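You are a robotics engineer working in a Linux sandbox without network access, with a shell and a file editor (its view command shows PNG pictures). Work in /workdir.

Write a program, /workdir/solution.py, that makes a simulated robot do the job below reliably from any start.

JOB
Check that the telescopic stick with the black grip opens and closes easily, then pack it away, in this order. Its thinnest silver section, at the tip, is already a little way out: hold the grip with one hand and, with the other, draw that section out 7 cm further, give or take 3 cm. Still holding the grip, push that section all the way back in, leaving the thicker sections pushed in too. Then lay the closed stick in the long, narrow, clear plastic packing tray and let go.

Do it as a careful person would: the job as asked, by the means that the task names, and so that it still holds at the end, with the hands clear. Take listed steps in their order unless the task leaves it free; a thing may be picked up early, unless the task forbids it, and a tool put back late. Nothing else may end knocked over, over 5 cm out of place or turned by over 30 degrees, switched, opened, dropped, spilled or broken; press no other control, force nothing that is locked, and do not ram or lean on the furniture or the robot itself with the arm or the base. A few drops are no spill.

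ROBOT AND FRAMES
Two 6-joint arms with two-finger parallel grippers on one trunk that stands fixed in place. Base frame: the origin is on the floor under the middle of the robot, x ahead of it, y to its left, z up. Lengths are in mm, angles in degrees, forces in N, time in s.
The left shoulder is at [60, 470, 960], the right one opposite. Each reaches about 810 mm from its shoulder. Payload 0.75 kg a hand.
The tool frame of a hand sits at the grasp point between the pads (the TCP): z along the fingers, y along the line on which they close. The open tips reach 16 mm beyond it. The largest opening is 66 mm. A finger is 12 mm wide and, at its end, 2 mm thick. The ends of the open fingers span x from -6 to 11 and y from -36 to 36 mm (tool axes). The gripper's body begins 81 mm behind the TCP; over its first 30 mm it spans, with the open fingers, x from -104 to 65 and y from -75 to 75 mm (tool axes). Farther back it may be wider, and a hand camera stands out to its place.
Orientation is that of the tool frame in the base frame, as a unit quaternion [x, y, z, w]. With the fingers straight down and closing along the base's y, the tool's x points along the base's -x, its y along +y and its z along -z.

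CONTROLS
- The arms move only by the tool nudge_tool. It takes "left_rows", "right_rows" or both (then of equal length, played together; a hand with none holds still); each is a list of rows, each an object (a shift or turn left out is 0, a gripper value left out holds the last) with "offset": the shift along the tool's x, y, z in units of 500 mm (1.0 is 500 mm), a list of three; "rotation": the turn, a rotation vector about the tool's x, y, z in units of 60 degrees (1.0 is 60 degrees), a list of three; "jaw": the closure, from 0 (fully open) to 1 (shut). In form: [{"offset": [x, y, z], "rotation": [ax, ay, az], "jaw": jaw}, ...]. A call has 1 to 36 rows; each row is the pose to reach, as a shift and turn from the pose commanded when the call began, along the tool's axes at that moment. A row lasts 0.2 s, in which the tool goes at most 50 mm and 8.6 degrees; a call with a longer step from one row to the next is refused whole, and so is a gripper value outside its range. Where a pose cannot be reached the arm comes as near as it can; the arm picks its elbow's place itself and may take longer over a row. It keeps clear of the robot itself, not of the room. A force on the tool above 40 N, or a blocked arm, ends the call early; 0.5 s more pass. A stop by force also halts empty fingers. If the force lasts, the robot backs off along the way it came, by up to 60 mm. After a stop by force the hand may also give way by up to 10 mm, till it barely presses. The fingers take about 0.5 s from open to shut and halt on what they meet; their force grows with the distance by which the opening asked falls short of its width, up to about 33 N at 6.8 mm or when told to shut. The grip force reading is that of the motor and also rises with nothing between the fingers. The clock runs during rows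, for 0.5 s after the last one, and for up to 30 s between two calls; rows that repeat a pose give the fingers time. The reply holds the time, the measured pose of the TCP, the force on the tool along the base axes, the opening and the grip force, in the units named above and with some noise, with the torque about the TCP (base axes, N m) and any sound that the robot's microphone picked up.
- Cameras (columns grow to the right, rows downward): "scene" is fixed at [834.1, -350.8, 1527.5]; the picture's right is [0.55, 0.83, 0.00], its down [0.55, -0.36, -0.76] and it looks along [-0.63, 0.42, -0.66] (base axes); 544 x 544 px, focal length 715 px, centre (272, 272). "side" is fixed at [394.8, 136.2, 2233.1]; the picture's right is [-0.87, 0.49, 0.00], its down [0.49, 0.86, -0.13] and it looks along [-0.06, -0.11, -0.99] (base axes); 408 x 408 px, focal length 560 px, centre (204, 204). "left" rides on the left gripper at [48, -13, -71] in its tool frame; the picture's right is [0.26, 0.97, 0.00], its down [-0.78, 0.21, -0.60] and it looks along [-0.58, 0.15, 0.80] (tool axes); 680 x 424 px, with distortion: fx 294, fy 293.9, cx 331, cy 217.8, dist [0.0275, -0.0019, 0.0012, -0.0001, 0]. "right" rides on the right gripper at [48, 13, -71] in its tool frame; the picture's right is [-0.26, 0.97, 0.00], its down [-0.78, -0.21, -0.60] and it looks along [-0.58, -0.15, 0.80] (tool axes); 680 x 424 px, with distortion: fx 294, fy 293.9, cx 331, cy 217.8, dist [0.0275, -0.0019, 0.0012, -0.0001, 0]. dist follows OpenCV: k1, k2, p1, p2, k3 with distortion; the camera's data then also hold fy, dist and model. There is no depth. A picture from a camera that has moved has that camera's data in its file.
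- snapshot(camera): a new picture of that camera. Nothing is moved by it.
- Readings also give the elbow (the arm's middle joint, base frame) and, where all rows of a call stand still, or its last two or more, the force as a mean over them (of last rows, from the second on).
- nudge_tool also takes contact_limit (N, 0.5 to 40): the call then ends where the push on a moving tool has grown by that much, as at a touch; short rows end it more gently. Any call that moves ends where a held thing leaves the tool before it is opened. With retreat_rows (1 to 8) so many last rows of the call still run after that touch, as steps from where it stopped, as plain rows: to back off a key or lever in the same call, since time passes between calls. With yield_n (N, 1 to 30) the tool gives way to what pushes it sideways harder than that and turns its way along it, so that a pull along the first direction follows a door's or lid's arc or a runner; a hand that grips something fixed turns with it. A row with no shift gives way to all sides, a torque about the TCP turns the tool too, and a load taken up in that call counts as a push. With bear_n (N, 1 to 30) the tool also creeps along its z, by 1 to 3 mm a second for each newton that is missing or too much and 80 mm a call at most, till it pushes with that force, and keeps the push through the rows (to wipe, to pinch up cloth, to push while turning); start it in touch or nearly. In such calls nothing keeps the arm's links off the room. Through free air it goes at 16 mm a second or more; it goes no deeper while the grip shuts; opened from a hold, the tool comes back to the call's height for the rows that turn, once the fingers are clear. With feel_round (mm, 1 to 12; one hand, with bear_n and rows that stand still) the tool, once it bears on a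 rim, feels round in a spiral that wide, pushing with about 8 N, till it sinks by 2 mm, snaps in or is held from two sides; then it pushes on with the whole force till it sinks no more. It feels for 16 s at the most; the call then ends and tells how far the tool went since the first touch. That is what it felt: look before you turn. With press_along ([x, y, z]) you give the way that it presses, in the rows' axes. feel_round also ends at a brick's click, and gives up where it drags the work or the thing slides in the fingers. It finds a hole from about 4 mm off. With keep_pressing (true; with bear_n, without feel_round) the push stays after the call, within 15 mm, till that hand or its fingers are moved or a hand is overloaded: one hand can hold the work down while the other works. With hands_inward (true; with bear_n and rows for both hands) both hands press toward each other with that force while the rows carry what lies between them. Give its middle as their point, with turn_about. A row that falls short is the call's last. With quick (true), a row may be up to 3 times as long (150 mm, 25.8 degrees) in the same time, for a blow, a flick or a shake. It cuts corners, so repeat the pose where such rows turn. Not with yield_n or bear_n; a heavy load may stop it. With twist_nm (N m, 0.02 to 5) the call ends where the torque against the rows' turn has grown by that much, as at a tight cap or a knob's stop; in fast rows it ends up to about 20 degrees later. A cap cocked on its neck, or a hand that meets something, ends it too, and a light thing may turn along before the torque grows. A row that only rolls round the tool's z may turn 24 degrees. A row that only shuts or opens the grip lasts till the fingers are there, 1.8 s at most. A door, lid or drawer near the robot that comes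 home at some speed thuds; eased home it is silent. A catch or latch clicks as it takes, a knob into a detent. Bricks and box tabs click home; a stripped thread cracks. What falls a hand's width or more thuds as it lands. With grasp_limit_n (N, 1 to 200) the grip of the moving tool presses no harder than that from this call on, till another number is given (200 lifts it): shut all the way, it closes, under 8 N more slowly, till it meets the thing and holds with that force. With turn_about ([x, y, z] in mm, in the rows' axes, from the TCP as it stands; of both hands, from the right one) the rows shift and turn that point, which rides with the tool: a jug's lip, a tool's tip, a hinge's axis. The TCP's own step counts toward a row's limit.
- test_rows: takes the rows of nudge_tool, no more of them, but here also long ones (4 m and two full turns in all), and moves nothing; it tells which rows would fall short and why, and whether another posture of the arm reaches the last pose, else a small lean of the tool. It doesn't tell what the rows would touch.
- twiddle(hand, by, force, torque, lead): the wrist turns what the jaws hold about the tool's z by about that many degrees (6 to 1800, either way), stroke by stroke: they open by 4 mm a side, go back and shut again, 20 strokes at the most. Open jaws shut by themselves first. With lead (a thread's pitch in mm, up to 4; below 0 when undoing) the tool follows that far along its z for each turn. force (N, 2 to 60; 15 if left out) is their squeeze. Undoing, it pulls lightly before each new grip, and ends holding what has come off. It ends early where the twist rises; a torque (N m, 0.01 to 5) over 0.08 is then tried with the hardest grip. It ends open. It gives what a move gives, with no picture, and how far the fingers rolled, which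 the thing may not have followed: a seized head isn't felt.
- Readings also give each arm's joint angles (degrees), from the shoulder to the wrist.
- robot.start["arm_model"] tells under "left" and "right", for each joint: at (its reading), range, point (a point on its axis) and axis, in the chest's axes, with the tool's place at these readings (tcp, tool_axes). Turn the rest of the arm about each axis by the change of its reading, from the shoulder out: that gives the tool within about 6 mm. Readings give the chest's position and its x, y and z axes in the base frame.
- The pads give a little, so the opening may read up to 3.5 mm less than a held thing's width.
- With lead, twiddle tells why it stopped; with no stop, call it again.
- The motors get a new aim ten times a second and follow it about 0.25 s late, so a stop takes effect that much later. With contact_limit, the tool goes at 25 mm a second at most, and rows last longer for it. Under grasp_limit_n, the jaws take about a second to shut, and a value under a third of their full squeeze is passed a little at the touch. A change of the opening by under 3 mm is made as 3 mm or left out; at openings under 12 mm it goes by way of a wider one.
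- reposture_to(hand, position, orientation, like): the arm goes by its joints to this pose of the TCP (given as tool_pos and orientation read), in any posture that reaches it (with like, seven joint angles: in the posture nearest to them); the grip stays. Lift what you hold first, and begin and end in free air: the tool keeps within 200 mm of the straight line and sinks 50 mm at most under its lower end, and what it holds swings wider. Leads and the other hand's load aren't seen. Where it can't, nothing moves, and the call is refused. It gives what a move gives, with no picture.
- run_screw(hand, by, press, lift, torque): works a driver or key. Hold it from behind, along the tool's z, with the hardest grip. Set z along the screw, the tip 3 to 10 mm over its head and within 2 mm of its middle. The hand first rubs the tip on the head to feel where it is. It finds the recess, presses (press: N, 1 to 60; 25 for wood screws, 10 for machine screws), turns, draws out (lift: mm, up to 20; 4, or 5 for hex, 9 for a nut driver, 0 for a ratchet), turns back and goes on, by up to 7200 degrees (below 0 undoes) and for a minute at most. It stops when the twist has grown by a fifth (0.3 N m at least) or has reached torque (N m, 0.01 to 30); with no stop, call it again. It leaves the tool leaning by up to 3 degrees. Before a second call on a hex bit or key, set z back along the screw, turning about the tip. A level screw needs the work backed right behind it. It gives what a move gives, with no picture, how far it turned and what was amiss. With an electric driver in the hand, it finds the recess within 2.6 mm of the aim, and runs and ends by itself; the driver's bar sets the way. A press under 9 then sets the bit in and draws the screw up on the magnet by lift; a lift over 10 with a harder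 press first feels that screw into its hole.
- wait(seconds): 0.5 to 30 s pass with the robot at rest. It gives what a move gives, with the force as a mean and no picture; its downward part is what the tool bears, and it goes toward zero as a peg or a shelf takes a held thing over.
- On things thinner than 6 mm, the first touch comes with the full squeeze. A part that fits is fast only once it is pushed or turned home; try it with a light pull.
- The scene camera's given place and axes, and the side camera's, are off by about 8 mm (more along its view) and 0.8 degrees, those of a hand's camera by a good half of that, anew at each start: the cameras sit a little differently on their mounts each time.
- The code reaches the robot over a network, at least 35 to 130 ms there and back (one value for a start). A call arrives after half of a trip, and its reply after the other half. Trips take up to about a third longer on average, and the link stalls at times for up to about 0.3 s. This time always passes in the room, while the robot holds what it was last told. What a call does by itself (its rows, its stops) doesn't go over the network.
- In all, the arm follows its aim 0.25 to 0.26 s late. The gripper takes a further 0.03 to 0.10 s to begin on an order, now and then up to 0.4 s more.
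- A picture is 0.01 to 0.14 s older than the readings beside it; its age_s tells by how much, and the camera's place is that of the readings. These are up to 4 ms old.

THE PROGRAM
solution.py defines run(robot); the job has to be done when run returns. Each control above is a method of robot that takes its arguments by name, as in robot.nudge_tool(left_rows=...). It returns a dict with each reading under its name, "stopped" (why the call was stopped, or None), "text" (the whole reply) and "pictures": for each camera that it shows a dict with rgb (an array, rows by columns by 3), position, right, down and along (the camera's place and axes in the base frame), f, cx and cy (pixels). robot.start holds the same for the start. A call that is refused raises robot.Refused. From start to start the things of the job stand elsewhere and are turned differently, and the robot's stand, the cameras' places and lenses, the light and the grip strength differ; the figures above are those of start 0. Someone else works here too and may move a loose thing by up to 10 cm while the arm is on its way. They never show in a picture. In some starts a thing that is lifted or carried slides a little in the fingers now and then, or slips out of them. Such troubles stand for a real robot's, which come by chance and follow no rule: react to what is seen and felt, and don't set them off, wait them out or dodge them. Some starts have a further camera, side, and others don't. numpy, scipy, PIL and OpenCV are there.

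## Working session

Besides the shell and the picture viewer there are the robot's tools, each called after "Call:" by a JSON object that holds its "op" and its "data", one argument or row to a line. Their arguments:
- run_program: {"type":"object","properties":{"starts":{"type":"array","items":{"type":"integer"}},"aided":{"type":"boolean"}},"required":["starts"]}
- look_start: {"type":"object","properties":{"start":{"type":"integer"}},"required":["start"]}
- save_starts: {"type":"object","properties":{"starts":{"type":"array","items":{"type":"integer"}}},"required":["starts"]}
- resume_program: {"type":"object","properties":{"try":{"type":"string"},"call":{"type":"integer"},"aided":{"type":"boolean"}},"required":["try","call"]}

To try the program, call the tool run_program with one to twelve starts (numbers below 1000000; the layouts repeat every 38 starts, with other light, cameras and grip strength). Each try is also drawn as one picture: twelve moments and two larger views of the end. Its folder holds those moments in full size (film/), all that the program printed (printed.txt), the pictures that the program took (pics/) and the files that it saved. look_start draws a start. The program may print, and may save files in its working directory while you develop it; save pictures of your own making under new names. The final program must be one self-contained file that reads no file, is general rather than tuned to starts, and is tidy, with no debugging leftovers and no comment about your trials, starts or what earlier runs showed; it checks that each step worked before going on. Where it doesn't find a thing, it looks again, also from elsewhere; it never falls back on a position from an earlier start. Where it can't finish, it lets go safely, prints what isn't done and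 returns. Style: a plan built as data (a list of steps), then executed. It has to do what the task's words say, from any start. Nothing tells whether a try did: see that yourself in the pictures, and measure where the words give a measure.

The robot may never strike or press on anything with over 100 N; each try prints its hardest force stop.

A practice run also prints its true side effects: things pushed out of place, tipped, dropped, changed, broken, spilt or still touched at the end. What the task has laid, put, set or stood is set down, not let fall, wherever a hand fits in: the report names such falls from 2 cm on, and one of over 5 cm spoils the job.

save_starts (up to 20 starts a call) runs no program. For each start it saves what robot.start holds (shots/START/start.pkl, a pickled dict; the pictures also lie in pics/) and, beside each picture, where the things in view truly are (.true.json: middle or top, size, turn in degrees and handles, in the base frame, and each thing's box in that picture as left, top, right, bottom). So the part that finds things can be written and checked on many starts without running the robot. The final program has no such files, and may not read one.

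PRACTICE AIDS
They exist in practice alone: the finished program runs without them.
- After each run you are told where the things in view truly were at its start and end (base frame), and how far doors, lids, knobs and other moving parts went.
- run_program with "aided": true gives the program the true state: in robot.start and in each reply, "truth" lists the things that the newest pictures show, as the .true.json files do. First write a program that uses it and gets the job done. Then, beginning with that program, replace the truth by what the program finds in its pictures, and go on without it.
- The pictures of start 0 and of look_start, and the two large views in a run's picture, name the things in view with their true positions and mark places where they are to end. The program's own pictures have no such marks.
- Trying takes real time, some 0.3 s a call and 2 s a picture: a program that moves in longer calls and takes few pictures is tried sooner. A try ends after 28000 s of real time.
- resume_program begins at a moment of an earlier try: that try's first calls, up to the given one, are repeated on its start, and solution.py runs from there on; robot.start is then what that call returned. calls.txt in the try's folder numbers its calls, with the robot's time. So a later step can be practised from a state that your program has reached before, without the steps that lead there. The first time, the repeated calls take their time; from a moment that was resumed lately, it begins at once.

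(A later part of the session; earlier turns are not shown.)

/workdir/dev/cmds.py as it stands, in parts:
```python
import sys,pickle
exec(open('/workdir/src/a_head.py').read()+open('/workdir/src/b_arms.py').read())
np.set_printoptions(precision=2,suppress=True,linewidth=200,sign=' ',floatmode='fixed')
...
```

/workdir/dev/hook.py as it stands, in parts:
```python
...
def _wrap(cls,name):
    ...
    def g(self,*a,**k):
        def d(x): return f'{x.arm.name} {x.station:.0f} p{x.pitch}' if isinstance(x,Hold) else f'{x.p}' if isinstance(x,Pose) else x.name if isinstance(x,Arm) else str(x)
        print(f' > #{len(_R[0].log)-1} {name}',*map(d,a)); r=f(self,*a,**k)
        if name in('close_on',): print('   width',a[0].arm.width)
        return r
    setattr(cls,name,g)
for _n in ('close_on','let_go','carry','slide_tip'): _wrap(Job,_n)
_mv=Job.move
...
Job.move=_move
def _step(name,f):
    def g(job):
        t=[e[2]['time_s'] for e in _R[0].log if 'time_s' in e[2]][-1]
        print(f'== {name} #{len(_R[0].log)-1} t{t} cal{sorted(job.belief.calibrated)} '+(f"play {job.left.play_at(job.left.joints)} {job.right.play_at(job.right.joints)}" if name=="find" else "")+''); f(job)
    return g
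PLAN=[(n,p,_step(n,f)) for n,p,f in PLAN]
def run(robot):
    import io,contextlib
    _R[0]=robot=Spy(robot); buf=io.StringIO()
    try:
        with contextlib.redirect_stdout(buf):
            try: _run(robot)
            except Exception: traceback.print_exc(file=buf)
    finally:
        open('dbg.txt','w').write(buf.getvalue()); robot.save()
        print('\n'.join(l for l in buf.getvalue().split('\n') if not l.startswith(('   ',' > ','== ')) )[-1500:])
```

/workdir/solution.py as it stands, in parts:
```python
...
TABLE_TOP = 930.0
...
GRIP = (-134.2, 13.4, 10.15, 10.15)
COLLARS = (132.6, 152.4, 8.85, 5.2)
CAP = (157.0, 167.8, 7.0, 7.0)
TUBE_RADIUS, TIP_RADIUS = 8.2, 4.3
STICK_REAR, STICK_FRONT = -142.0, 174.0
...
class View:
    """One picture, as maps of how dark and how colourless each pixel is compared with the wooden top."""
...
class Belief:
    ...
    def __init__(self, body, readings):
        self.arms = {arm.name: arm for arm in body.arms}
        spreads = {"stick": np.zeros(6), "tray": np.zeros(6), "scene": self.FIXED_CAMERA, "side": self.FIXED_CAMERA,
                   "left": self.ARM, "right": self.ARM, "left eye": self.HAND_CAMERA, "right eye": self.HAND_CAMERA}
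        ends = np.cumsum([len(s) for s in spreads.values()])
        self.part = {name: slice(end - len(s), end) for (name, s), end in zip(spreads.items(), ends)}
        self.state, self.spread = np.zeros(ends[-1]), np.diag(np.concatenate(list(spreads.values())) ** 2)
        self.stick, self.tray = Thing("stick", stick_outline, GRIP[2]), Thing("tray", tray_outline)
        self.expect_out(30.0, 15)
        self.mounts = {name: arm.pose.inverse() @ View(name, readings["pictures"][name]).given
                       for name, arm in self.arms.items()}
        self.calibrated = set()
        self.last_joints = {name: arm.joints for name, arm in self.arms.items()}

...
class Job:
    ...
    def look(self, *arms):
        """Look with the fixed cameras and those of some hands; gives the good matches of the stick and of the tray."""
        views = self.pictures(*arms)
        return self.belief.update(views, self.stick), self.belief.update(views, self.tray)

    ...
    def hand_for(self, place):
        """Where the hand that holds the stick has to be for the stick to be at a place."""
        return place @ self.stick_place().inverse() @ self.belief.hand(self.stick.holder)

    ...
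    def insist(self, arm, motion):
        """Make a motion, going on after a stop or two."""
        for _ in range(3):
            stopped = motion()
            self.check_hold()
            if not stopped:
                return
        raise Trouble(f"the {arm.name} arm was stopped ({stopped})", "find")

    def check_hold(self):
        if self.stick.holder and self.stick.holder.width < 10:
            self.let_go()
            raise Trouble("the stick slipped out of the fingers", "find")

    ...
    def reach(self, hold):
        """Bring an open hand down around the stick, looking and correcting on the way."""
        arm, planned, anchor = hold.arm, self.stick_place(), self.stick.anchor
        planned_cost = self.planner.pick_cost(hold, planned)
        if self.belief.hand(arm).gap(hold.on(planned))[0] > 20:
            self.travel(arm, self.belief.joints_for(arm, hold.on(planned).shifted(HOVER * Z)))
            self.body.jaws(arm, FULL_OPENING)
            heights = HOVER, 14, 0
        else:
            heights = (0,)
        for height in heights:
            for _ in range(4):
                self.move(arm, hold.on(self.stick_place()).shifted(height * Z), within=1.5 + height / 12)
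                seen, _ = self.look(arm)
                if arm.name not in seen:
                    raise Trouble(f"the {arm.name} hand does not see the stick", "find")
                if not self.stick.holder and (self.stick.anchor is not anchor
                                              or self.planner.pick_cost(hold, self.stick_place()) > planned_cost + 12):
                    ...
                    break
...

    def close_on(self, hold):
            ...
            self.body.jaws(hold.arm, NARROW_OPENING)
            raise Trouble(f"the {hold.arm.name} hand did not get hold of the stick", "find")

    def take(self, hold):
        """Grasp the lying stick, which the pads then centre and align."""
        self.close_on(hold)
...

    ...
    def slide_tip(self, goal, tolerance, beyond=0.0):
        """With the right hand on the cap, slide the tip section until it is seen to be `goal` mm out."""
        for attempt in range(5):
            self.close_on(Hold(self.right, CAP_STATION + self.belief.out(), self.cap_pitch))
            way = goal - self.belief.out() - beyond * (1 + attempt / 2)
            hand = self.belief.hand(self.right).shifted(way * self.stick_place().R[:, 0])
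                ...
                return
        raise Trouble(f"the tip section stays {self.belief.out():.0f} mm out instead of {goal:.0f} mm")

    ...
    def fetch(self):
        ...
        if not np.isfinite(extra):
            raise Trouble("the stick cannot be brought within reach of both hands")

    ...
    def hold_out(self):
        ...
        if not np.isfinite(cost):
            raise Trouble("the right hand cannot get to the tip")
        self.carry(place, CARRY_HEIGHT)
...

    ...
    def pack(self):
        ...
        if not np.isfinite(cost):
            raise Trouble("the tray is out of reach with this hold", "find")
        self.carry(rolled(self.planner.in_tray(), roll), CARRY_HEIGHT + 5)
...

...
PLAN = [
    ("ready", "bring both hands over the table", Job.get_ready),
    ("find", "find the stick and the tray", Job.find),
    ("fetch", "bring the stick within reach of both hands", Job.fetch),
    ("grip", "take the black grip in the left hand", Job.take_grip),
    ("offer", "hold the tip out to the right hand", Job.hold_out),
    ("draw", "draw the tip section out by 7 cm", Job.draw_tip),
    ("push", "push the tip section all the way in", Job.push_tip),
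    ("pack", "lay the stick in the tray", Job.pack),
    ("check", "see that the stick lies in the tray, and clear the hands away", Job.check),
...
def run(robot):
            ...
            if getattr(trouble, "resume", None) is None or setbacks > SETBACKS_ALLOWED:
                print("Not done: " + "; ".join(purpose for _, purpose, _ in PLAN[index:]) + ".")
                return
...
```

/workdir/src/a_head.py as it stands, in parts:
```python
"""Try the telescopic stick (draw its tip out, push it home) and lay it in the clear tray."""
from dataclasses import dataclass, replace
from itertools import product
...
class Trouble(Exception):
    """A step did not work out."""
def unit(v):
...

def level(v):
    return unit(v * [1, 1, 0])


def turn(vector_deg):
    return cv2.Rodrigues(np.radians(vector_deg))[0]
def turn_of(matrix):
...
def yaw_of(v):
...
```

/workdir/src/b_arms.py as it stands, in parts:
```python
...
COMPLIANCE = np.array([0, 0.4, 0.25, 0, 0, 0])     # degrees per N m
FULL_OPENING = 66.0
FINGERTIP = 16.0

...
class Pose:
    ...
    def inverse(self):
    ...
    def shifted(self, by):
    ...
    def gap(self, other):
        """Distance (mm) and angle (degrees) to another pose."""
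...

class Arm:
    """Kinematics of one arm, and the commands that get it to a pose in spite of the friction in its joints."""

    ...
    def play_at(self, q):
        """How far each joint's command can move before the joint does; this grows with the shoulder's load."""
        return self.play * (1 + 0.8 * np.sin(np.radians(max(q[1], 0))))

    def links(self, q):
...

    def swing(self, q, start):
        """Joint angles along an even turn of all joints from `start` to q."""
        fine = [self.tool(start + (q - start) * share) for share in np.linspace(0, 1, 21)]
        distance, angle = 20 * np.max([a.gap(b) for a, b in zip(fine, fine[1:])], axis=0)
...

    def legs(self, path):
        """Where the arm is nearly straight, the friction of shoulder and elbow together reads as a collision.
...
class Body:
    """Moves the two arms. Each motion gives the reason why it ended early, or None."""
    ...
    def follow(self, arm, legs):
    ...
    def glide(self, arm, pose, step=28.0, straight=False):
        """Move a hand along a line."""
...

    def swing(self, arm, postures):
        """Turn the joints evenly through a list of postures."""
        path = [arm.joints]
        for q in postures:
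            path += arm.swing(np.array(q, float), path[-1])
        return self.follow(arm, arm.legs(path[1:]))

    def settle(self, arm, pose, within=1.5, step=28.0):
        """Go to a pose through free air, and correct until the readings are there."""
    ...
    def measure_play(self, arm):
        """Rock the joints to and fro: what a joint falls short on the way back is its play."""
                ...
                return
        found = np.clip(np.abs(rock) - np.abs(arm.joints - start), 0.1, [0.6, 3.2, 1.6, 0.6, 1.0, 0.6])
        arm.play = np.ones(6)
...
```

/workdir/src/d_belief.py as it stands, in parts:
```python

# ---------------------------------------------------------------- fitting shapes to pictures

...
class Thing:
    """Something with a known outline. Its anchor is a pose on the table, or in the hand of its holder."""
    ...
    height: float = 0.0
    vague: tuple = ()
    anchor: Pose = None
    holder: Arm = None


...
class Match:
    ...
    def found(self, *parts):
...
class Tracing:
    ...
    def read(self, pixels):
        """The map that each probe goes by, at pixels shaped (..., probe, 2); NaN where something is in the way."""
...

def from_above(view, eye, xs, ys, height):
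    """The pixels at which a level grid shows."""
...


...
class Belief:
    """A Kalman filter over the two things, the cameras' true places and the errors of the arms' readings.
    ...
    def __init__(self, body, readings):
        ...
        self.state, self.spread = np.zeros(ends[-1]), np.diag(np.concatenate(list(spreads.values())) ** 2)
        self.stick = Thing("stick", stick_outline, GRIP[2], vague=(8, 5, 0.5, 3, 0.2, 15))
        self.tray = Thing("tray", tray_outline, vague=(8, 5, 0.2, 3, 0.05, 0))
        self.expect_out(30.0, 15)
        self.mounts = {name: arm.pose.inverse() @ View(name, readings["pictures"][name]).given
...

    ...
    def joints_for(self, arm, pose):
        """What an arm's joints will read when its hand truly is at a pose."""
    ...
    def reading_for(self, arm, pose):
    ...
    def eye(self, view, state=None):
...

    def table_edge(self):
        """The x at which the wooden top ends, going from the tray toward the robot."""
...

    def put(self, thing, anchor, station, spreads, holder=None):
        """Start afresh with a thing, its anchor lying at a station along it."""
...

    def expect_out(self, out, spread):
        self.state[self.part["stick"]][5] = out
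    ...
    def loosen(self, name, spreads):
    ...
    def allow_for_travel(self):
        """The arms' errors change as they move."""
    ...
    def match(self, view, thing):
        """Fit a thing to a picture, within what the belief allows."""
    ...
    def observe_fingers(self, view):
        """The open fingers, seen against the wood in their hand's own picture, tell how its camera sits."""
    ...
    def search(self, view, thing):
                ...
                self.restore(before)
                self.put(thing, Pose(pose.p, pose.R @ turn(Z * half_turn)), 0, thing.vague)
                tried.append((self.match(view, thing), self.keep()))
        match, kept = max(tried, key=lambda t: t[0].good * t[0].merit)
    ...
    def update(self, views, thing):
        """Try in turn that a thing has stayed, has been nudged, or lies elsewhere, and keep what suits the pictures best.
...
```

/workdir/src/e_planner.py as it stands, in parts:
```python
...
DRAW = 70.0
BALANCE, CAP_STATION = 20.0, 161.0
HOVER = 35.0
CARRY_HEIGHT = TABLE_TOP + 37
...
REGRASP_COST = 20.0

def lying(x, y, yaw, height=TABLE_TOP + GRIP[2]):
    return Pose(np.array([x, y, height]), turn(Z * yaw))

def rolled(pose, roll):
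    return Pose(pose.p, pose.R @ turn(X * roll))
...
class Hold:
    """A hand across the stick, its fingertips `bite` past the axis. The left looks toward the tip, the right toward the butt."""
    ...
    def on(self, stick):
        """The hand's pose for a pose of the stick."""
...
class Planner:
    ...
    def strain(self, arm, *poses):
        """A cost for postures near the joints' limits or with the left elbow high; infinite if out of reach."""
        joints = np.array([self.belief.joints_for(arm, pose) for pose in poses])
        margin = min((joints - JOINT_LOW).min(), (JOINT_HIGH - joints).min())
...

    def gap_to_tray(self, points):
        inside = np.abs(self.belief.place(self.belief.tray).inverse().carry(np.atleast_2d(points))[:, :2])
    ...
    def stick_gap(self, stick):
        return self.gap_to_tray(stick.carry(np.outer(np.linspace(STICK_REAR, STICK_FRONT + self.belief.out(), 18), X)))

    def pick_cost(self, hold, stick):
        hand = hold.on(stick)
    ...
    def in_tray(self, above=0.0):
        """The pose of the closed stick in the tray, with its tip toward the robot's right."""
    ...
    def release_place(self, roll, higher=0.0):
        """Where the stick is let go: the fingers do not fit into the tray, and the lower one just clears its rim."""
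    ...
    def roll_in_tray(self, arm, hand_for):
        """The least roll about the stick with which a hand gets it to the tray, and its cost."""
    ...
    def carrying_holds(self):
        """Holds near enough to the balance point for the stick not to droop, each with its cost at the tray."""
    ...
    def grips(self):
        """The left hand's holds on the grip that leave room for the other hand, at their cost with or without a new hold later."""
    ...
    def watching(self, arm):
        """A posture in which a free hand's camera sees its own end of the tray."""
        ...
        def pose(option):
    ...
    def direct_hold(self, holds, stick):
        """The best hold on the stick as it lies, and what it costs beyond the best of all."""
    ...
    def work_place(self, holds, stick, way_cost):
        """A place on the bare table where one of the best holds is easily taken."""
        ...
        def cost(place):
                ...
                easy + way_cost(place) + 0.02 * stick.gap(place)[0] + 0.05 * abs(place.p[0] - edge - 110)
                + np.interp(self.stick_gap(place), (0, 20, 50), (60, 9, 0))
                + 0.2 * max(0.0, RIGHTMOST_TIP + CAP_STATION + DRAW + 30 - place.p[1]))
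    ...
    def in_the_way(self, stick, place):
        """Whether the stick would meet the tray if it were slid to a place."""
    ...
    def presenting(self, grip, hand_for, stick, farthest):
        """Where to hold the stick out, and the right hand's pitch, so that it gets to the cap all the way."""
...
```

```bash
cd /workdir && cat > src/f_job.py <<'EOF'


# ---------------------------------------------------------------- the job

RIGHT_READY = (20, 0, 92, 19, 81, -72)
LEFT_READY, LEFT_ASIDE = (57, 38, 42, 0, 92, -33), (85, 38, 42, 0, 92, -5)
FOLDED = (-54, 166, -80, 92, 0)
# A left hand that starts beyond the microphone folds back and turns round behind it.
BEHIND_MICROPHONE = [(-70, -30, 120, 0, 95, -20), (-75, -45, 145, -60, 85, 0), (-75, *FOLDED), (104, *FOLDED),
                     (104, -5, 125, -80, 92, 0), (98, 12, 98, -80, 92, 0), (80, 28, 66, -75, 88, 0), (58, 36, 45, -35, 85, -10)]
LOOKOUTS = [(LEFT_ASIDE, RIGHT_READY), (LEFT_ASIDE, (42, 15, 68, 0, 90, -48)), ((57, 38, 42, 0, 92, 95), (20, 15, 68, 0, 90, -50))]
HALF_OPEN = 44.0
SHUT = 1.5


def radius_at(station):
    return GRIP[2] if station < GRIP[1] else TUBE_RADIUS if station < COLLARS[0] else CAP[2]


class Job:
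    def __init__(self, robot):
        self.robot, self.body = robot, Body(robot)
        self.left, self.right = self.body.arms
        self.belief = Belief(self.body, robot.start)
        self.stick, self.tray = self.belief.stick, self.belief.tray
        self.planner = Planner(self.body, self.belief)
        self.fixed_cameras = [name for name in ("scene", "side") if name in robot.start["pictures"]]
        left_way = BEHIND_MICROPHONE * bool(self.left.joints[0] < 0) + [LEFT_READY]
        self.way_in = [(self.right, RIGHT_READY)] + [(self.left, posture) for posture in left_way]
        self.first_out = self.hold = self.cap_pitch = None
        self.drawn = self.pushed = False

    # ---- looking

    def pictures(self, *arms):
        self.belief.allow_for_travel()
        names = [arm.name for arm in arms] + self.fixed_cameras
        views = [View(name, self.robot.snapshot(camera=name)["pictures"][name]) for name in names]
        for view in views[:len(arms)]:
            self.belief.observe_fingers(view)
        return views

    def look(self, *arms):
        """Look with the fixed cameras and those of some hands; gives the good matches of the stick and of the tray."""
        views = self.pictures(*arms)
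        return self.belief.update(views, self.stick), self.belief.update(views, self.tray)

    def stick_place(self):
        return self.belief.place(self.stick)

    def off_place(self, place):
        """How far the closed stick's ends are from where they would be at a place: along, across and in height."""
        ends = np.outer([STICK_REAR, STICK_FRONT], X)
        return np.abs((self.stick_place().carry(ends) - place.carry(ends)) @ turn(Z * yaw_of(place.R[:, 0]))).max(0)

    def hand_for(self, place):
        """Where the hand that holds the stick has to be for the stick to be at a place."""
        return place @ self.stick_place().inverse() @ self.belief.hand(self.stick.holder)

    # ---- moving

    def insist(self, arm, motion):
        """Make a motion, going on after a stop or two."""
        for _ in range(3):
            stopped = motion()
            self.check_hold()
            if not stopped:
                return
        raise Trouble(f"the {arm.name} arm did not get there ({stopped})")

    def check_hold(self):
        if self.stick.holder and self.stick.holder.width < 10:
            self.let_go()
            raise Trouble("the stick slipped out of the fingers")

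    def move(self, arm, pose, within=1.5, step=28.0):
        """Take a hand along a line to where it truly is to be."""
        self.insist(arm, lambda: self.body.settle(arm, self.belief.reading_for(arm, pose), within, step))

    def jaws(self, arm, opening):
        self.insist(arm, lambda: self.body.jaws(arm, opening))

    def rise(self, arm):
        """Lift an empty hand until its fingertips are clear above the stick."""
        hand = self.belief.hand(arm)
        near = self.stick.anchor is not None and np.linalg.norm(self.stick_place().inverse().carry(hand.p)[1:]) < 50
        missing = (self.stick_place().p[2] if near else TABLE_TOP + GRIP[2]) + 42 - hand.p[2]
        if missing > 8:
            self.move(arm, hand.shifted(missing * Z), within=7)

    def travel(self, arm, posture):
        if np.abs(arm.joints - posture).max() > 3.5:
            self.rise(arm)
            self.insist(arm, lambda: self.body.swing(arm, np.array(posture, float)))

    def clear_away(self, arm):
        self.travel(arm, LEFT_ASIDE if arm is self.left else RIGHT_READY)

    # ---- handling the stick

    def reach(self, hold):
        """Bring an open hand down around the stick, looking and correcting on the way."""
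        arm, anchor, heights = hold.arm, self.stick.anchor, (0,)
        planned_cost = self.planner.pick_cost(hold, self.stick_place())
        fitted, opening = self.planner.fitted(hold, self.stick_place())
        if arm.width < opening - 4 or self.belief.hand(arm).gap(fitted.on(self.stick_place()))[0] > 25:
            self.travel(arm, self.belief.joints_for(arm, hold.on(self.stick_place()).shifted(HOVER * Z)))
            heights = HOVER, 20, 0
        for height in heights:
            wanted = FULL_OPENING if height == HOVER and arm.name not in self.belief.calibrated else opening
            if abs(arm.width - wanted) > 4:
                self.jaws(arm, wanted)
            tolerance = 2.2 + height / 10 * opening / HALF_OPEN
            for _ in range(5):
                self.move(arm, fitted.on(self.stick_place()).shifted(height * Z), within=0.8 * tolerance)
                seen, _ = self.look(arm)
                if arm.name not in seen:
                    raise Trouble(f"the {arm.name} hand does not see the stick")
                if self.stick.anchor is not anchor or self.planner.pick_cost(hold, self.stick_place()) > planned_cost + 12:
                    raise Trouble("things lie otherwise than was planned for")
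                fitted, opening = self.planner.fitted(hold, self.stick_place())
                distance, angle = self.belief.hand(arm).gap(fitted.on(self.stick_place()).shifted(height * Z))
                if distance < tolerance and angle < tolerance + 0.5:
                    break
            if distance > 2.5 * tolerance:
                raise Trouble(f"the {arm.name} hand stays {distance:.0f} mm off the stick")
        return opening

    def close_on(self, hold):
        opening = self.reach(hold)
        self.jaws(hold.arm, 0)
        if not -4 < hold.arm.width - 2 * radius_at(hold.station) < 3:
            self.jaws(hold.arm, opening)
            self.rise(hold.arm)
            raise Trouble(f"the {hold.arm.name} hand did not get hold of the stick")

    def take(self, hold):
        """Grasp the lying stick, which the pads then centre and align."""
        self.clear_away(self.body.other(hold.arm))
        self.close_on(hold)
        held = self.belief.hand(hold.arm).inverse() @ self.stick_place()
        along, across = unit(held.R[:, 0] * [1, 0, 1]), np.sign(held.R[1, 1]) * Y
        anchor = Pose(held.carry(hold.station * X) * [1, 0, 1], np.column_stack([along, across, np.cross(along, across)]))
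        self.belief.put(self.stick, anchor, hold.station, [2, 0.4, 1.5, 0.6, 1.0, 0.5], hold.arm)
        self.hold = hold

    def let_go(self, opening=HALF_OPEN):
        arm = self.stick.holder
        self.belief.lay(self.stick, self.stick_place(), (4, 4, 1.5, 0.5))
        self.hold, self.drawn = None, self.pushed
        self.jaws(arm, opening)

    def lift(self):
        """Raise the held stick, and see that it hangs level and high enough to pass over the tray."""
        for _ in range(3):
            here = self.stick_place()
            place = lying(*here.p[:2], yaw_of(here.R[:, 0]), CARRY_HEIGHT)
            place = rolled(place, turn_of(place.R.T @ here.R)[0])
            if self.off_place(place)[2] < 6:
                return
            self.move(self.hold.arm, self.hand_for(place), within=4, step=14)
            self.look(self.hold.arm)
        if self.off_place(place)[2] > 9:
            raise Trouble("the stick droops in the fingers")

    def carry(self, place, height):
        self.move(self.hold.arm, self.hand_for(place.shifted((height - place.p[2]) * Z)), within=4, step=18)

    def set_down(self, place):
        arm, here = self.hold.arm, self.stick_place()
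        if self.planner.in_the_way(here, place):
            self.lift()
        elif here.p[2] < place.p[2] + 3:
            self.move(arm, self.belief.hand(arm).shifted(6 * Z), within=4)
        self.carry(place, self.stick_place().p[2])
        self.move(arm, self.hand_for(place), within=3, step=10)
        self.let_go(self.planner.fitted(self.hold, place)[1])
        self.rise(arm)
        self.look(arm)

    def put_back(self, holds):
        """Lay the held stick on the bare table, where one of these holds can be taken."""
        arm, here = self.hold.arm, self.stick_place()
        self.clear_away(self.body.other(arm))
        place, cost = self.planner.work_place(
            holds, here, lambda place: self.planner.strain(arm, self.hand_for(place), self.hand_for(place).shifted(HOVER * Z)))
        if not np.isfinite(cost):
            raise Trouble("there is no place to lay the stick down")
        self.set_down(place)

    def fetch(self, holds_now):
        """Shift the stick, by either hand, until one of the best holds is easy; then take that."""
        if self.hold:
            self.put_back(holds_now())
        for strokes in range(6):
            holds, here = holds_now(), self.stick_place()
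            hold, extra = self.planner.direct_hold(holds, here)
            if extra < 8 or strokes == 5:
                break
            goal, cost = self.planner.work_place(holds, here, lambda place: 15 * self.planner.in_the_way(here, place))
            stroke = self.planner.stroke(here, goal) if np.isfinite(cost) else None
            if stroke is None or here.gap(stroke[1])[0] < 8:
                break
            self.take(stroke[0])
            self.set_down(stroke[1])
        if not np.isfinite(extra):
            raise Trouble("the stick cannot be brought within reach")
        self.take(hold)

    def slide_tip(self, goal, tolerance, beyond):
        """With the right hand on the cap, slide the tip section until it is seen to be `goal` mm out.

        The soft arms give a little, so the hand is sent `beyond` the goal.
        """
        for attempt in range(5):
            self.close_on(Hold(self.right, CAP_STATION + self.belief.out(), self.cap_pitch))
            way = goal - self.belief.out()
            hand = self.belief.hand(self.right).shifted((way + np.sign(way) * (beyond + 2 * attempt)) * self.stick_place().R[:, 0])
            self.body.glide(self.right, self.belief.reading_for(self.right, hand), step=7, straight=True)
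            self.belief.expect_out(max(goal, 2.0), 3 + abs(way) / 20)
            self.belief.loosen("stick", [2, 0, 0.5, 0.5, 1.5, 0])
            self.body.jaws(self.right, HALF_OPEN)
            self.check_hold()
            seen, _ = self.look(self.right, self.left)
            if any(match.found("cap") >= 4 for match in seen.values()) and abs(self.belief.out() - goal) < tolerance:
                return
        raise Trouble(f"the tip section stays {self.belief.out():.0f} mm out instead of {goal:.0f} mm")

    # ---- what is still to do

    def untried(self):
        return not self.pushed or self.belief.out() > 2 * SHUT

    def unpacked(self):
        return self.hold is not None or np.any(self.off_place(self.planner.in_tray()) > (7, 10, 5))

    def holds_grip(self):
        return self.hold is not None and self.hold in self.planner.grips()

    def hold_gets_to_tray(self):
        if self.hold is None or abs(self.hold.station - BALANCE) > 50:
            return False
        _, cost = self.planner.roll_in_tray(self.hold.arm, self.hand_for)
        return cost <= min(self.planner.carrying_holds().values()) + REGRASP_COST

    # ---- the steps

    def get_ready(self):
        while self.way_in:
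            self.travel(*self.way_in[0])
            del self.way_in[0]
        for arm in self.body.arms:
            self.body.measure_play(arm)

    def find(self):
        for lookout in [None] + LOOKOUTS:
            for arm, posture in zip(self.body.arms, lookout or ()):
                if arm is not self.stick.holder:
                    self.travel(arm, posture)
            views = self.pictures(*self.body.arms) if lookout or self.first_out else self.pictures()
            stick_seen, tray_seen = (self.belief.update(views, thing) for thing in (self.stick, self.tray))
            if stick_seen and tray_seen:
                self.first_out = self.first_out or self.belief.out()
                return
        raise Trouble(f"the {'tray' if stick_seen else 'stick'} is not to be seen")

    def take_grip(self):
        self.fetch(self.planner.grips)

    def hold_out(self):
        self.lift()
        (place, self.cap_pitch), cost = self.planner.presenting(self.hold, self.hand_for, self.stick_place(), self.first_out + DRAW)
        if not np.isfinite(cost):
            raise Trouble("the right hand cannot get to the tip")
        if np.any(self.off_place(place) > 7):
            self.rise(self.right)
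            self.carry(place, CARRY_HEIGHT)
            self.look(self.left, self.right)

    def draw_tip(self):
        if self.belief.out() > self.first_out + 15:
            self.slide_tip(self.first_out, 10, beyond=7)
        self.slide_tip(self.first_out + DRAW, 12, beyond=8)
        self.drawn = True

    def push_tip(self):
        self.slide_tip(0.0, SHUT, beyond=14)
        self.pushed = True

    def take_for_tray(self):
        if not np.isfinite(min(self.planner.carrying_holds().values())):
            raise Trouble("the tray is out of reach")
        self.fetch(self.planner.carrying_holds)

    def pack(self):
        arm, other, anchor = self.hold.arm, self.body.other(self.hold.arm), self.tray.anchor
        self.clear_away(other)
        self.lift()
        roll, cost = self.planner.roll_in_tray(arm, self.hand_for)
        if not np.isfinite(cost):
            raise Trouble("the tray is out of reach with this hold")
        self.carry(self.planner.release_place(roll), CARRY_HEIGHT + roll / 7)
        if (posture := self.planner.watching(other)) is not None:
            self.travel(other, posture)
        for higher, tolerance in ((10, 4.0), (0, 2.0)):
            for moves in range(7):
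                stick_seen, tray_seen = self.look(arm, other)
                if not (stick_seen and tray_seen) or self.tray.anchor is not anchor:
                    raise Trouble("the tray or the stick is not where it was")
                place = self.planner.release_place(roll, higher)
                if self.off_place(place).max() < tolerance * (1 + moves / 8) or moves == 6:
                    break
                self.move(arm, self.hand_for(place), within=0.6 * tolerance, step=10)
        if np.any(self.off_place(place) > (4.5, 6, 7)):
            raise Trouble("the stick does not get in line with the tray")
        self.let_go(arm.width + 9)
        self.body.glide(arm, arm.pose @ Pose(-28 * Z, np.eye(3)), step=10, straight=True)

    def check(self):
        stick_seen, tray_seen = self.look(self.left, self.right)
        for arm in (self.right, self.left):
            self.clear_away(arm)
        if not (stick_seen and tray_seen):
            self.find()
        if self.unpacked() or self.untried():
            raise Trouble("the stick does not lie closed in the tray")

    def leave_safely(self):
        """Lay down what is held, and take the hands away."""
        with suppress(Trouble, self.robot.Refused):
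            if self.hold:
                self.put_back({self.hold: 0.0})
        with suppress(Trouble, self.robot.Refused):
            if self.hold:
                self.move(self.hold.arm, self.belief.hand(self.hold.arm).shifted((self.planner.in_tray(9).p - self.stick_place().p) * Z))
        if self.hold:
            self.let_go()
        for arm in () if self.way_in else (self.right, self.left):
            with suppress(Trouble, self.robot.Refused):
                self.clear_away(arm)


@dataclass
class Step:
    purpose: str
    action: callable
    needed: callable = lambda job: True


PLAN = [
    Step("bring both hands over the table", Job.get_ready, lambda job: job.way_in),
    Step("find the stick and the tray", Job.find),
    Step("take the black grip in the left hand", Job.take_grip, lambda job: job.untried() and not job.holds_grip()),
    Step("hold the tip out to the right hand", Job.hold_out, Job.untried),
    Step("draw the tip section out by 7 cm", Job.draw_tip, lambda job: not job.drawn),
    Step("push the tip section all the way in", Job.push_tip, Job.untried),
    Step("take a hold that gets to the tray", Job.take_for_tray, lambda job: job.unpacked() and not job.hold_gets_to_tray()),
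    Step("lay the stick in the tray", Job.pack, Job.unpacked),
    Step("clear the hands away and see that the stick lies in the tray", Job.check),
]
PASSES = 12


def run(robot):
    """Go through the plan; after a setback go through it again, leaving out what is done."""
    job, index = Job(robot), 0
    for _ in range(PASSES):
        try:
            for index, step in enumerate(PLAN):
                if step.needed(job):
                    step.action(job)
        except (Trouble, robot.Refused) as trouble:
            print(f"Setback while trying to {PLAN[index].purpose}: {trouble}.")
        else:
            print("The stick has been opened and closed, and lies in the tray.")
            return
    job.leave_safely()
    print("Not done: " + "; ".join(step.purpose for step in PLAN[index:]) + ".")
EOF
python3 - <<'EOF'
s=open('src/a_head.py').read()
s=s.replace('from dataclasses','from contextlib import suppress\nfrom dataclasses')
s=s.replace('''def level(v):
    return unit(v * [1, 1, 0])


''','')
open('src/a_head.py','w').write(s)
s=open('src/b_arms.py').read()
s=s.replace('''    def swing(self, arm, postures):
        """Turn the joints evenly through a list of postures."""
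        path = [arm.joints]
        for q in postures:
            path += arm.swing(np.array(q, float), path[-1])
        return self.follow(arm, arm.legs(path[1:]))
''','''    def swing(self, arm, posture):
        return self.follow(arm, arm.legs(arm.swing(posture)))
''')
s=s.replace('''    def swing(self, q, start):
        """Joint angles along an even turn of all joints from `start` to q."""
''','''    def swing(self, q):
        """Joint angles along an even turn of all joints to q."""
        start = self.joints
''')
s=s.replace('0.1, [0.6, 3.2, 1.6, 0.6, 1.0, 0.6])','[0.15, 1.2, 0.7, 0.2, 0.25, 0.2], [0.6, 3.2, 1.6, 0.6, 1.0, 0.6])')
s=s.replace('''        found = np.clip(np.abs(rock) - np.abs(arm.joints - start), [0.15, 1.2, 0.7, 0.2, 0.25, 0.2], [0.6, 3.2, 1.6, 0.6, 1.0, 0.6])
        arm.play = np.ones(6)
        arm.play, arm.lead = found / arm.play_at(arm.joints), -np.sign(rock) * found / 2
''','''        arm.play = np.clip((np.abs(rock) - np.abs(arm.joints - start)) / shoulder_load(start), *PLAY_RANGE)
        arm.lead = -np.sign(rock) * arm.play_at(start) / 2
''')
s=s.replace('''        """How far each joint's command can move before the joint does; this grows with the shoulder's load."""
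        return self.play * (1 + 0.8 * np.sin(np.radians(max(q[1], 0))))
''','''        """How far each joint's command can move before the joint does."""
        return self.play * shoulder_load(q)
''')
s=s.replace('''class Arm:''','''def shoulder_load(q):
    """Friction grows as the arm leans forward."""
    return 1 + 0.8 * np.sin(np.radians(max(q[1], 0)))


class Arm:''')
s=s.replace('''FULL_OPENING = 66.0
''','''PLAY_RANGE = (0.15, 1.2, 0.6, 0.2, 0.25, 0.2), (0.45, 2.2, 1.1, 0.45, 0.7, 0.45)
FULL_OPENING = 66.0
''')
open('src/b_arms.py','w').write(s)

s=open('src/e_planner.py').read()
i=s.index('    def gap_to_tray(');j=s.index('    def pick_cost(')
moved=s[i:j]; s=s[:i]+s[j:]
s=s.replace('self.gap_to_tray(','self.belief.gap_to_tray(').replace('self.stick_gap(','self.belief.stick_gap(')
i=s.index('def lying(');j=s.index('def rolled(')
lying=s[i:j]; s=s[:i]+s[j:]
open('src/e_planner.py','w').write(s)
s=open('src/d_belief.py').read()
s=s.replace('def from_above(',lying+'def from_above(')
s=s.replace('    def table_edge(self):',moved.replace('self.belief.','self.')+'    def table_edge(self):')
s=s.replace('''    def expect_out(''','''    def lay(self, thing, pose, spreads):
        """Put a thing down at about a pose (spreads along, across, in yaw and of the tip); the tray may prop the stick up."""
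        propped = thing is self.stick and self.tray.anchor is not None and self.stick_gap(pose) < 6
        raised, up, dip = (7, 5, 1.5) if propped else (0, 0.4, 0.15)
        along, across, yaw, out = spreads
        self.put(thing, lying(*pose.p[:2], yaw_of(pose.R[:, 0]), TABLE_TOP + thing.height + raised), 0, [along, across, up, yaw, dip, out])

    def expect_out(''')
s=s.replace('''                self.put(thing, Pose(pose.p, pose.R @ turn(Z * half_turn)), 0, thing.vague)
''','''                self.lay(thing, Pose(pose.p, pose.R @ turn(Z * half_turn)), (8, 5, 3, 15))
''')
s=s.replace('    vague: tuple = ()\n','')
s=s.replace('''        self.stick = Thing("stick", stick_outline, GRIP[2], vague=(8, 5, 0.5, 3, 0.2, 15))
        self.tray = Thing("tray", tray_outline, vague=(8, 5, 0.2, 3, 0.05, 0))
''','''        self.stick, self.tray = Thing("stick", stick_outline, GRIP[2]), Thing("tray", tray_outline)
''')
open('src/d_belief.py','w').write(s)

s=open('dev/hook.py').read()
i=s.index('def _step(');j=s.index('def run(robot)')
s=s[:i]+'''def _step(f):
    def g(job):
        t=[e[2]['time_s'] for e in _R[0].log if 'time_s' in e[2]][-1]
        print(f'== {f.__name__} #{len(_R[0].log)-1} t{t} cal{sorted(job.belief.calibrated)} '+(f"play {job.left.play} {job.right.play}" if f.__name__=="find" else "")); f(job)
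    return g
for _s in PLAN: _s.action=_step(_s.action)
'''+s[j:]
s=s.replace("('close_on','let_go','carry','slide_tip')","('close_on','let_go','carry','slide_tip','lift','set_down')").replace("print('   width',a[0].arm.width)","print('   width',a[0].arm.width,'force',_R[0].last.get(a[0].arm.name+'_grasp_force'))")
open('dev/hook.py','w').write(s)
EOF
dev/build.sh dev/trace.py dev/hook.py && python3 -m pyflakes solution.py 2>&1 | head
```

```text
1374 solution.py
python3.13: No module named pyflakes
```

Call:
{"op": "run_program", "data": {
  "starts": [2,29,33],
  "aided": true
}}

```text
start 2: the program ran to its end; ended at 513 s after 364 calls; force stops 0; side effects: none; picture: runs/013_start2/film.png
truly, at the start (base frame, mm): telescopic stick middle [456.0, 88.0, 940.0], turned -79.0 degrees; stick tip section middle [442.0, 13.0, 940.0], slid to 35.0 (shut 0.0, open 218.0); clear packing tray middle [612.0, -89.0, 937.0], turned -92.0 degrees; stick fourth section middle [452.0, 68.0, 940.0], slid to 0.0 (shut 0.0, open 218.0); stick third section middle [453.0, 72.0, 940.0], slid to 0.0 (shut 0.0, open 218.0); stick second section middle [454.0, 76.0, 940.0], slid to 0.0 (shut 0.0, open 218.0); stick first section middle [454.0, 80.0, 940.0], slid to 0.0 (shut 0.0, open 218.0); microphone mute switch middle [319.0, 354.0, 1250.0], slid to 0.0 (shut 0.0, open 10.0); foam windscreen middle [248.0, 332.0, 1300.0], turned 72.0 degrees; microphone middle [286.0, 362.0, 1254.0], turned to 0.0 degrees (shut 0.0, open 25.0); wrist cord middle [546.0, 230.0, 932.0]; zip case lid middle [512.0, 305.0, 945.0], turned to 167.3 degrees (shut 0.0, open 178.0); lid pocket cord middle [516.0, 307.0, 950.0]; white charging lead middle [495.0, 325.0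, 940.0]; lid pocket cord middle [532.0, 308.0, 950.0]; lid pocket cord middle [545.0, 310.0, 950.0]
truly, at the end (base frame, mm): telescopic stick middle [460.0, -61.0, 941.0], turned 180.0 degrees; stick tip section middle [460.0, -102.0, 941.0], slid to 0.0 (shut 0.0, open 218.0); clear packing tray middle [612.0, -89.0, 937.0], turned -92.0 degrees; stick fourth section middle [460.0, -82.0, 941.0], slid to 0.0 (shut 0.0, open 218.0); stick third section middle [460.0, -78.0, 941.0], slid to 0.0 (shut 0.0, open 218.0); stick second section middle [460.0, -74.0, 941.0], slid to 0.0 (shut 0.0, open 218.0); stick first section middle [460.0, -70.0, 941.0], slid to 0.0 (shut 0.0, open 218.0); mirror tip middle [695.0, -225.0, 952.0], turned 68.0 degrees; magnet tip middle [710.0, -180.0, 956.0], turned 63.0 degrees; hook tip middle [695.0, -135.0, 960.0], turned 59.0 degrees; wrist cord middle [513.0, 114.0, 932.0]; inspection camera middle [680.0, 39.0, 943.0], turned 98.0 degrees; practice drain pipe middle [748.0, -540.0, 990.0], turned 90.0 degrees
truly, parts that move: stick tip section slides from 0 (shut) to 218 (open) mm: 35 at the start, -0 to 102.7 on the way, 0 at the end; stick fourth section slides from 0 (shut) to 218 (open) mm: 0 at the start, 0 to 0.6 on the way, 0 at the end; stick third section slides from 0 (shut) to 218 (open) mm: 0 at the start, 0 to 0.5 on the way, 0 at the end; stick second section slides from 0 (shut) to 218 (open) mm: 0 at the start, 0 to 0.5 on the way, 0 at the end; stick first section slides from 0 (shut) to 218 (open) mm: 0 at the start, 0 to 0.4 on the way, 0 at the end; microphone mute switch slides from 0 (shut) to 10 (open) mm: 0 at the start, 0 to 0 on the way, 0 at the end; microphone turns from 0 (shut) to 25 (open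) degrees: 0 at the start, 0 to 0 on the way, 0 at the end; zip case lid turns from 0 (shut) to 178 (open) degrees: 167.3 at the start, 167.3 to 167.4 on the way, 167.4 at the end
Setback while trying to lay the stick in the tray: the tray or the stick is not where it was.
Setback while trying to find the stick and the tray: the tray is not to be seen.
Setback while trying to find the stick and the tray: the tray is not to be seen.
Setback while trying to find the stick and the tray: the tray is not to be seen.
Setback while trying to find the stick and the tray: the tray is not to be seen.
Setback while trying to find the stick and the tray: the tray is not to be seen.
Setback while trying to find the stick and the tray: the tray is not to be seen.
Setback while trying to find the stick and the tray: the tray is not to be seen.
Setback while trying to find the stick and the tray: the tray is not to be seen.
Setback while trying to find the stick and the tray: the tray is not to be seen.
Setback while trying to find the stick and the tray: the tray is not to be seen.
Setback while trying to find the stick and the tray: the tray is not to be seen.
Not done: find the stick and the tray; take the black grip in the left hand; hold the tip out to the right hand; draw the tip section out by 7 cm; push the tip section all the way in; take a hold that gets to the tray; lay the stick in the tray; clear the hands away and see that the stick lies in the tray.

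start 29: the program ran to its end; ended at 627 s after 526 calls; force stops 0; side effects: none; picture: runs/013_start29/film.png
truly, at the start (base frame, mm): telescopic stick middle [506.0, 188.0, 940.0], turned -79.0 degrees; stick tip section middle [492.0, 113.0, 940.0], slid to 35.0 (shut 0.0, open 218.0); clear packing tray middle [672.0, 69.0, 937.0], turned 90.0 degrees; foam windscreen middle [298.0, 432.0, 1300.0], turned 72.0 degrees; microphone middle [336.0, 462.0, 1254.0], turned to 0.0 degrees (shut 0.0, open 25.0); wrist cord middle [596.0, 330.0, 932.0]; zip case lid middle [562.0, 405.0, 945.0], turned to 167.3 degrees (shut 0.0, open 178.0); lid pocket cord middle [566.0, 407.0, 950.0]; white charging lead middle [545.0, 425.0, 940.0]; lid pocket cord middle [582.0, 408.0, 950.0]; lid pocket cord middle [595.0, 410.0, 950.0]; quick start card middle [596.0, 410.0, 943.0], turned 95.0 degrees; lid pocket cord middle [608.0, 411.0, 950.0]; small white plug middle [604.0, 421.0, 944.0], turned 95.0 degrees; big white plug middle [599.0, 435.0, 941.0], turned 95.0 degrees; zip case middle [554.0, 492.0, 940.0], turned 95.0 degrees
truly, at the end (base frame, mm): telescopic stick middle [674.0, 86.0, 945.0], turned 180.0 degrees; stick tip section middle [674.0, 43.0, 945.0], slid to 0.1 (shut 0.0, open 218.0); clear packing tray middle [673.0, 68.0, 937.0], turned 90.0 degrees; mirror tip middle [745.0, -125.0, 952.0], turned 68.0 degrees; magnet tip middle [760.0, -80.0, 956.0], turned 63.0 degrees; practice drain pipe middle [798.0, -440.0, 990.0], turned 90.0 degrees; hook tip middle [745.0, -35.0, 960.0], turned 59.0 degrees
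truly, parts that move: stick tip section slides from 0 (shut) to 218 (open) mm: 35 at the start, -0 to 101.5 on the way, 0.1 at the end; microphone turns from 0 (shut) to 25 (open) degrees: 0 at the start, 0 to 0 on the way, 0 at the end; zip case lid turns from 0 (shut) to 178 (open) degrees: 167.3 at the start, 167.3 to 167.4 on the way, 167.4 at the end; viewer power button slides from 0 (shut) to 2 (open) mm: -0 at the start, -0 to -0 on the way, -0 at the end; stick first section slides from 0 (shut) to 218 (open) mm: 0 at the start, 0 to 0.4 on the way, 0.3 at the end; stick second section slides from 0 (shut) to 218 (open) mm: 0 at the start, 0 to 0.4 on the way, 0.2 at the end; stick third section slides from 0 (shut) to 218 (open) mm: 0 at the start, 0 to 0.5 on the way, 0.2 at the end; stick fourth section slides from 0 (shut) to 218 (open) mm: 0 at the start, 0 to 0.5 on the way, 0.1 at the end
Setback while trying to lay the stick in the tray: the tray or the stick is not where it was.
Setback while trying to lay the stick in the tray: the tray or the stick is not where it was.
Setback while trying to lay the stick in the tray: the tray or the stick is not where it was.
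Setback while trying to lay the stick in the tray: the tray or the stick is not where it was.
Setback while trying to lay the stick in the tray: the tray or the stick is not where it was.
Setback while trying to lay the stick in the tray: the tray or the stick is not where it was.
Setback while trying to lay the stick in the tray: the tray or the stick is not where it was.
Setback while trying to lay the stick in the tray: the tray or the stick is not where it was.
Setback while trying to lay the stick in the tray: the tray or the stick is not where it was.
Setback while trying to clear the hands away and see that the stick lies in the tray: the tray is not to be seen.
Setback while trying to find the stick and the tray: the tray is not to be seen.
Setback while trying to find the stick and the tray: the tray is not to be seen.
Not done: find the stick and the tray; take the black grip in the left hand; hold the tip out to the right hand; draw the tip section out by 7 cm; push the tip section all the way in; take a hold that gets to the tray; lay the stick in the tray; clear the hands away and see that the stick lies in the tray.

start 33: the program ran to its end; ended at 630 s after 538 calls; force stops 4, the hardest at 40 N; side effects: none; picture: runs/013_start33/film.png
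truly, at the start (base frame, mm): telescopic stick middle [506.0, 238.0, 940.0], turned -79.0 degrees; stick tip section middle [492.0, 163.0, 940.0], slid to 35.0 (shut 0.0, open 218.0); clear packing tray middle [638.0, 58.0, 937.0], turned -86.0 degrees; stick second section middle [504.0, 226.0, 940.0], slid to 0.0 (shut 0.0, open 218.0); stick first section middle [504.0, 230.0, 940.0], slid to 0.0 (shut 0.0, open 218.0); wrist cord middle [596.0, 380.0, 932.0]; zip case lid middle [562.0, 455.0, 945.0], turned to 167.3 degrees (shut 0.0, open 178.0); lid pocket cord middle [566.0, 457.0, 950.0]; white charging lead middle [545.0, 475.0, 940.0]; lid pocket cord middle [582.0, 458.0, 950.0]; lid pocket cord middle [595.0, 460.0, 950.0]; quick start card middle [596.0, 460.0, 943.0], turned 95.0 degrees; lid pocket cord middle [608.0, 461.0, 950.0]; small white plug middle [604.0, 471.0, 944.0], turned 95.0 degrees
truly, at the end (base frame, mm): telescopic stick middle [510.0, 50.0, 941.0], turned -66.0 degrees; stick tip section middle [503.0, 7.0, 940.0], slid to 1.9 (shut 0.0, open 218.0); clear packing tray middle [637.0, 58.0, 937.0], turned -86.0 degrees; stick fourth section middle [507.0, 29.0, 941.0], slid to 0.0 (shut 0.0, open 218.0); stick third section middle [507.0, 33.0, 941.0], slid to 0.0 (shut 0.0, open 218.0); stick second section middle [508.0, 37.0, 941.0], slid to 0.0 (shut 0.0, open 218.0); stick first section middle [509.0, 41.0, 941.0], slid to 0.0 (shut 0.0, open 218.0); practice wall middle [560.0, -610.0, 1080.0], turned 90.0 degrees; mirror tip middle [745.0, -75.0, 952.0], turned 68.0 degrees; practice drain pipe middle [798.0, -390.0, 990.0], turned 90.0 degrees
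truly, parts that move: stick tip section slides from 0 (shut) to 218 (open) mm: 35 at the start, 1.9 to 101.6 on the way, 1.9 at the end; stick second section slides from 0 (shut) to 218 (open) mm: 0 at the start, 0 to 0.5 on the way, 0 at the end; stick first section slides from 0 (shut) to 218 (open) mm: 0 at the start, 0 to 0.5 on the way, 0 at the end; zip case lid turns from 0 (shut) to 178 (open) degrees: 167.3 at the start, 167.3 to 167.4 on the way, 167.4 at the end; camera power button slides from 0 (shut) to 2 (open) mm: -0 at the start, -0 to -0 on the way, -0 at the end; camera light button slides from 0 (shut) to 2 (open) mm: -0 at the start, -0 to -0 on the way, -0 at the end; stick fourth section slides from 0 (shut) to 218 (open) mm: 0 at the start, 0 to 0.6 on the way, 0 at the end; stick third section slides from 0 (shut) to 218 (open) mm: 0 at the start, 0 to 0.5 on the way, 0 at the end
ay is not to be seen.
Setback while trying to find the stick and the tray: the tray is not to be seen.
Setback while trying to lay the stick in the tray: the tray or the stick is not where it was.
  !! 303 row 3 (left hand): the force on the tool passed its limit at 40  []
Setback while trying to lay the stick in the tray: the tray or the stick is not where it was.
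Setback while trying to lay the stick in the tray: the tray or the stick is not where it was.
  !! 383 row 3 (left hand): the force on the tool passed its limit at 40  []
  !! 385 row 3 (left hand): the force on the tool passed its limit at 40  []
  !! 394 row 3 (left hand): the force on the tool passed its limit at 40  []
Setback while trying to lay the stick in the tray: the tray or the stick is not where it was.
Setback while trying to find the stick and the tray: the tray is not to be seen.
Setback while trying to find the stick and the tray: the tray is not to be seen.
Setback while trying to find the stick and the tray: the tray is not to be seen.
Setback while trying to find the stick and the tray: the tray is not to be seen.
Setback while trying to find the stick and the tray: the tray is not to be seen.
Not done: find the stick and the tray; take the black grip in the left hand; hold the tip out to the right hand; draw the tip section out by 7 cm; push the tip section all the way in; take a hold that gets to the tray; lay the stick in the tray; clear the hands away and see that the stick lies in the tray.
```

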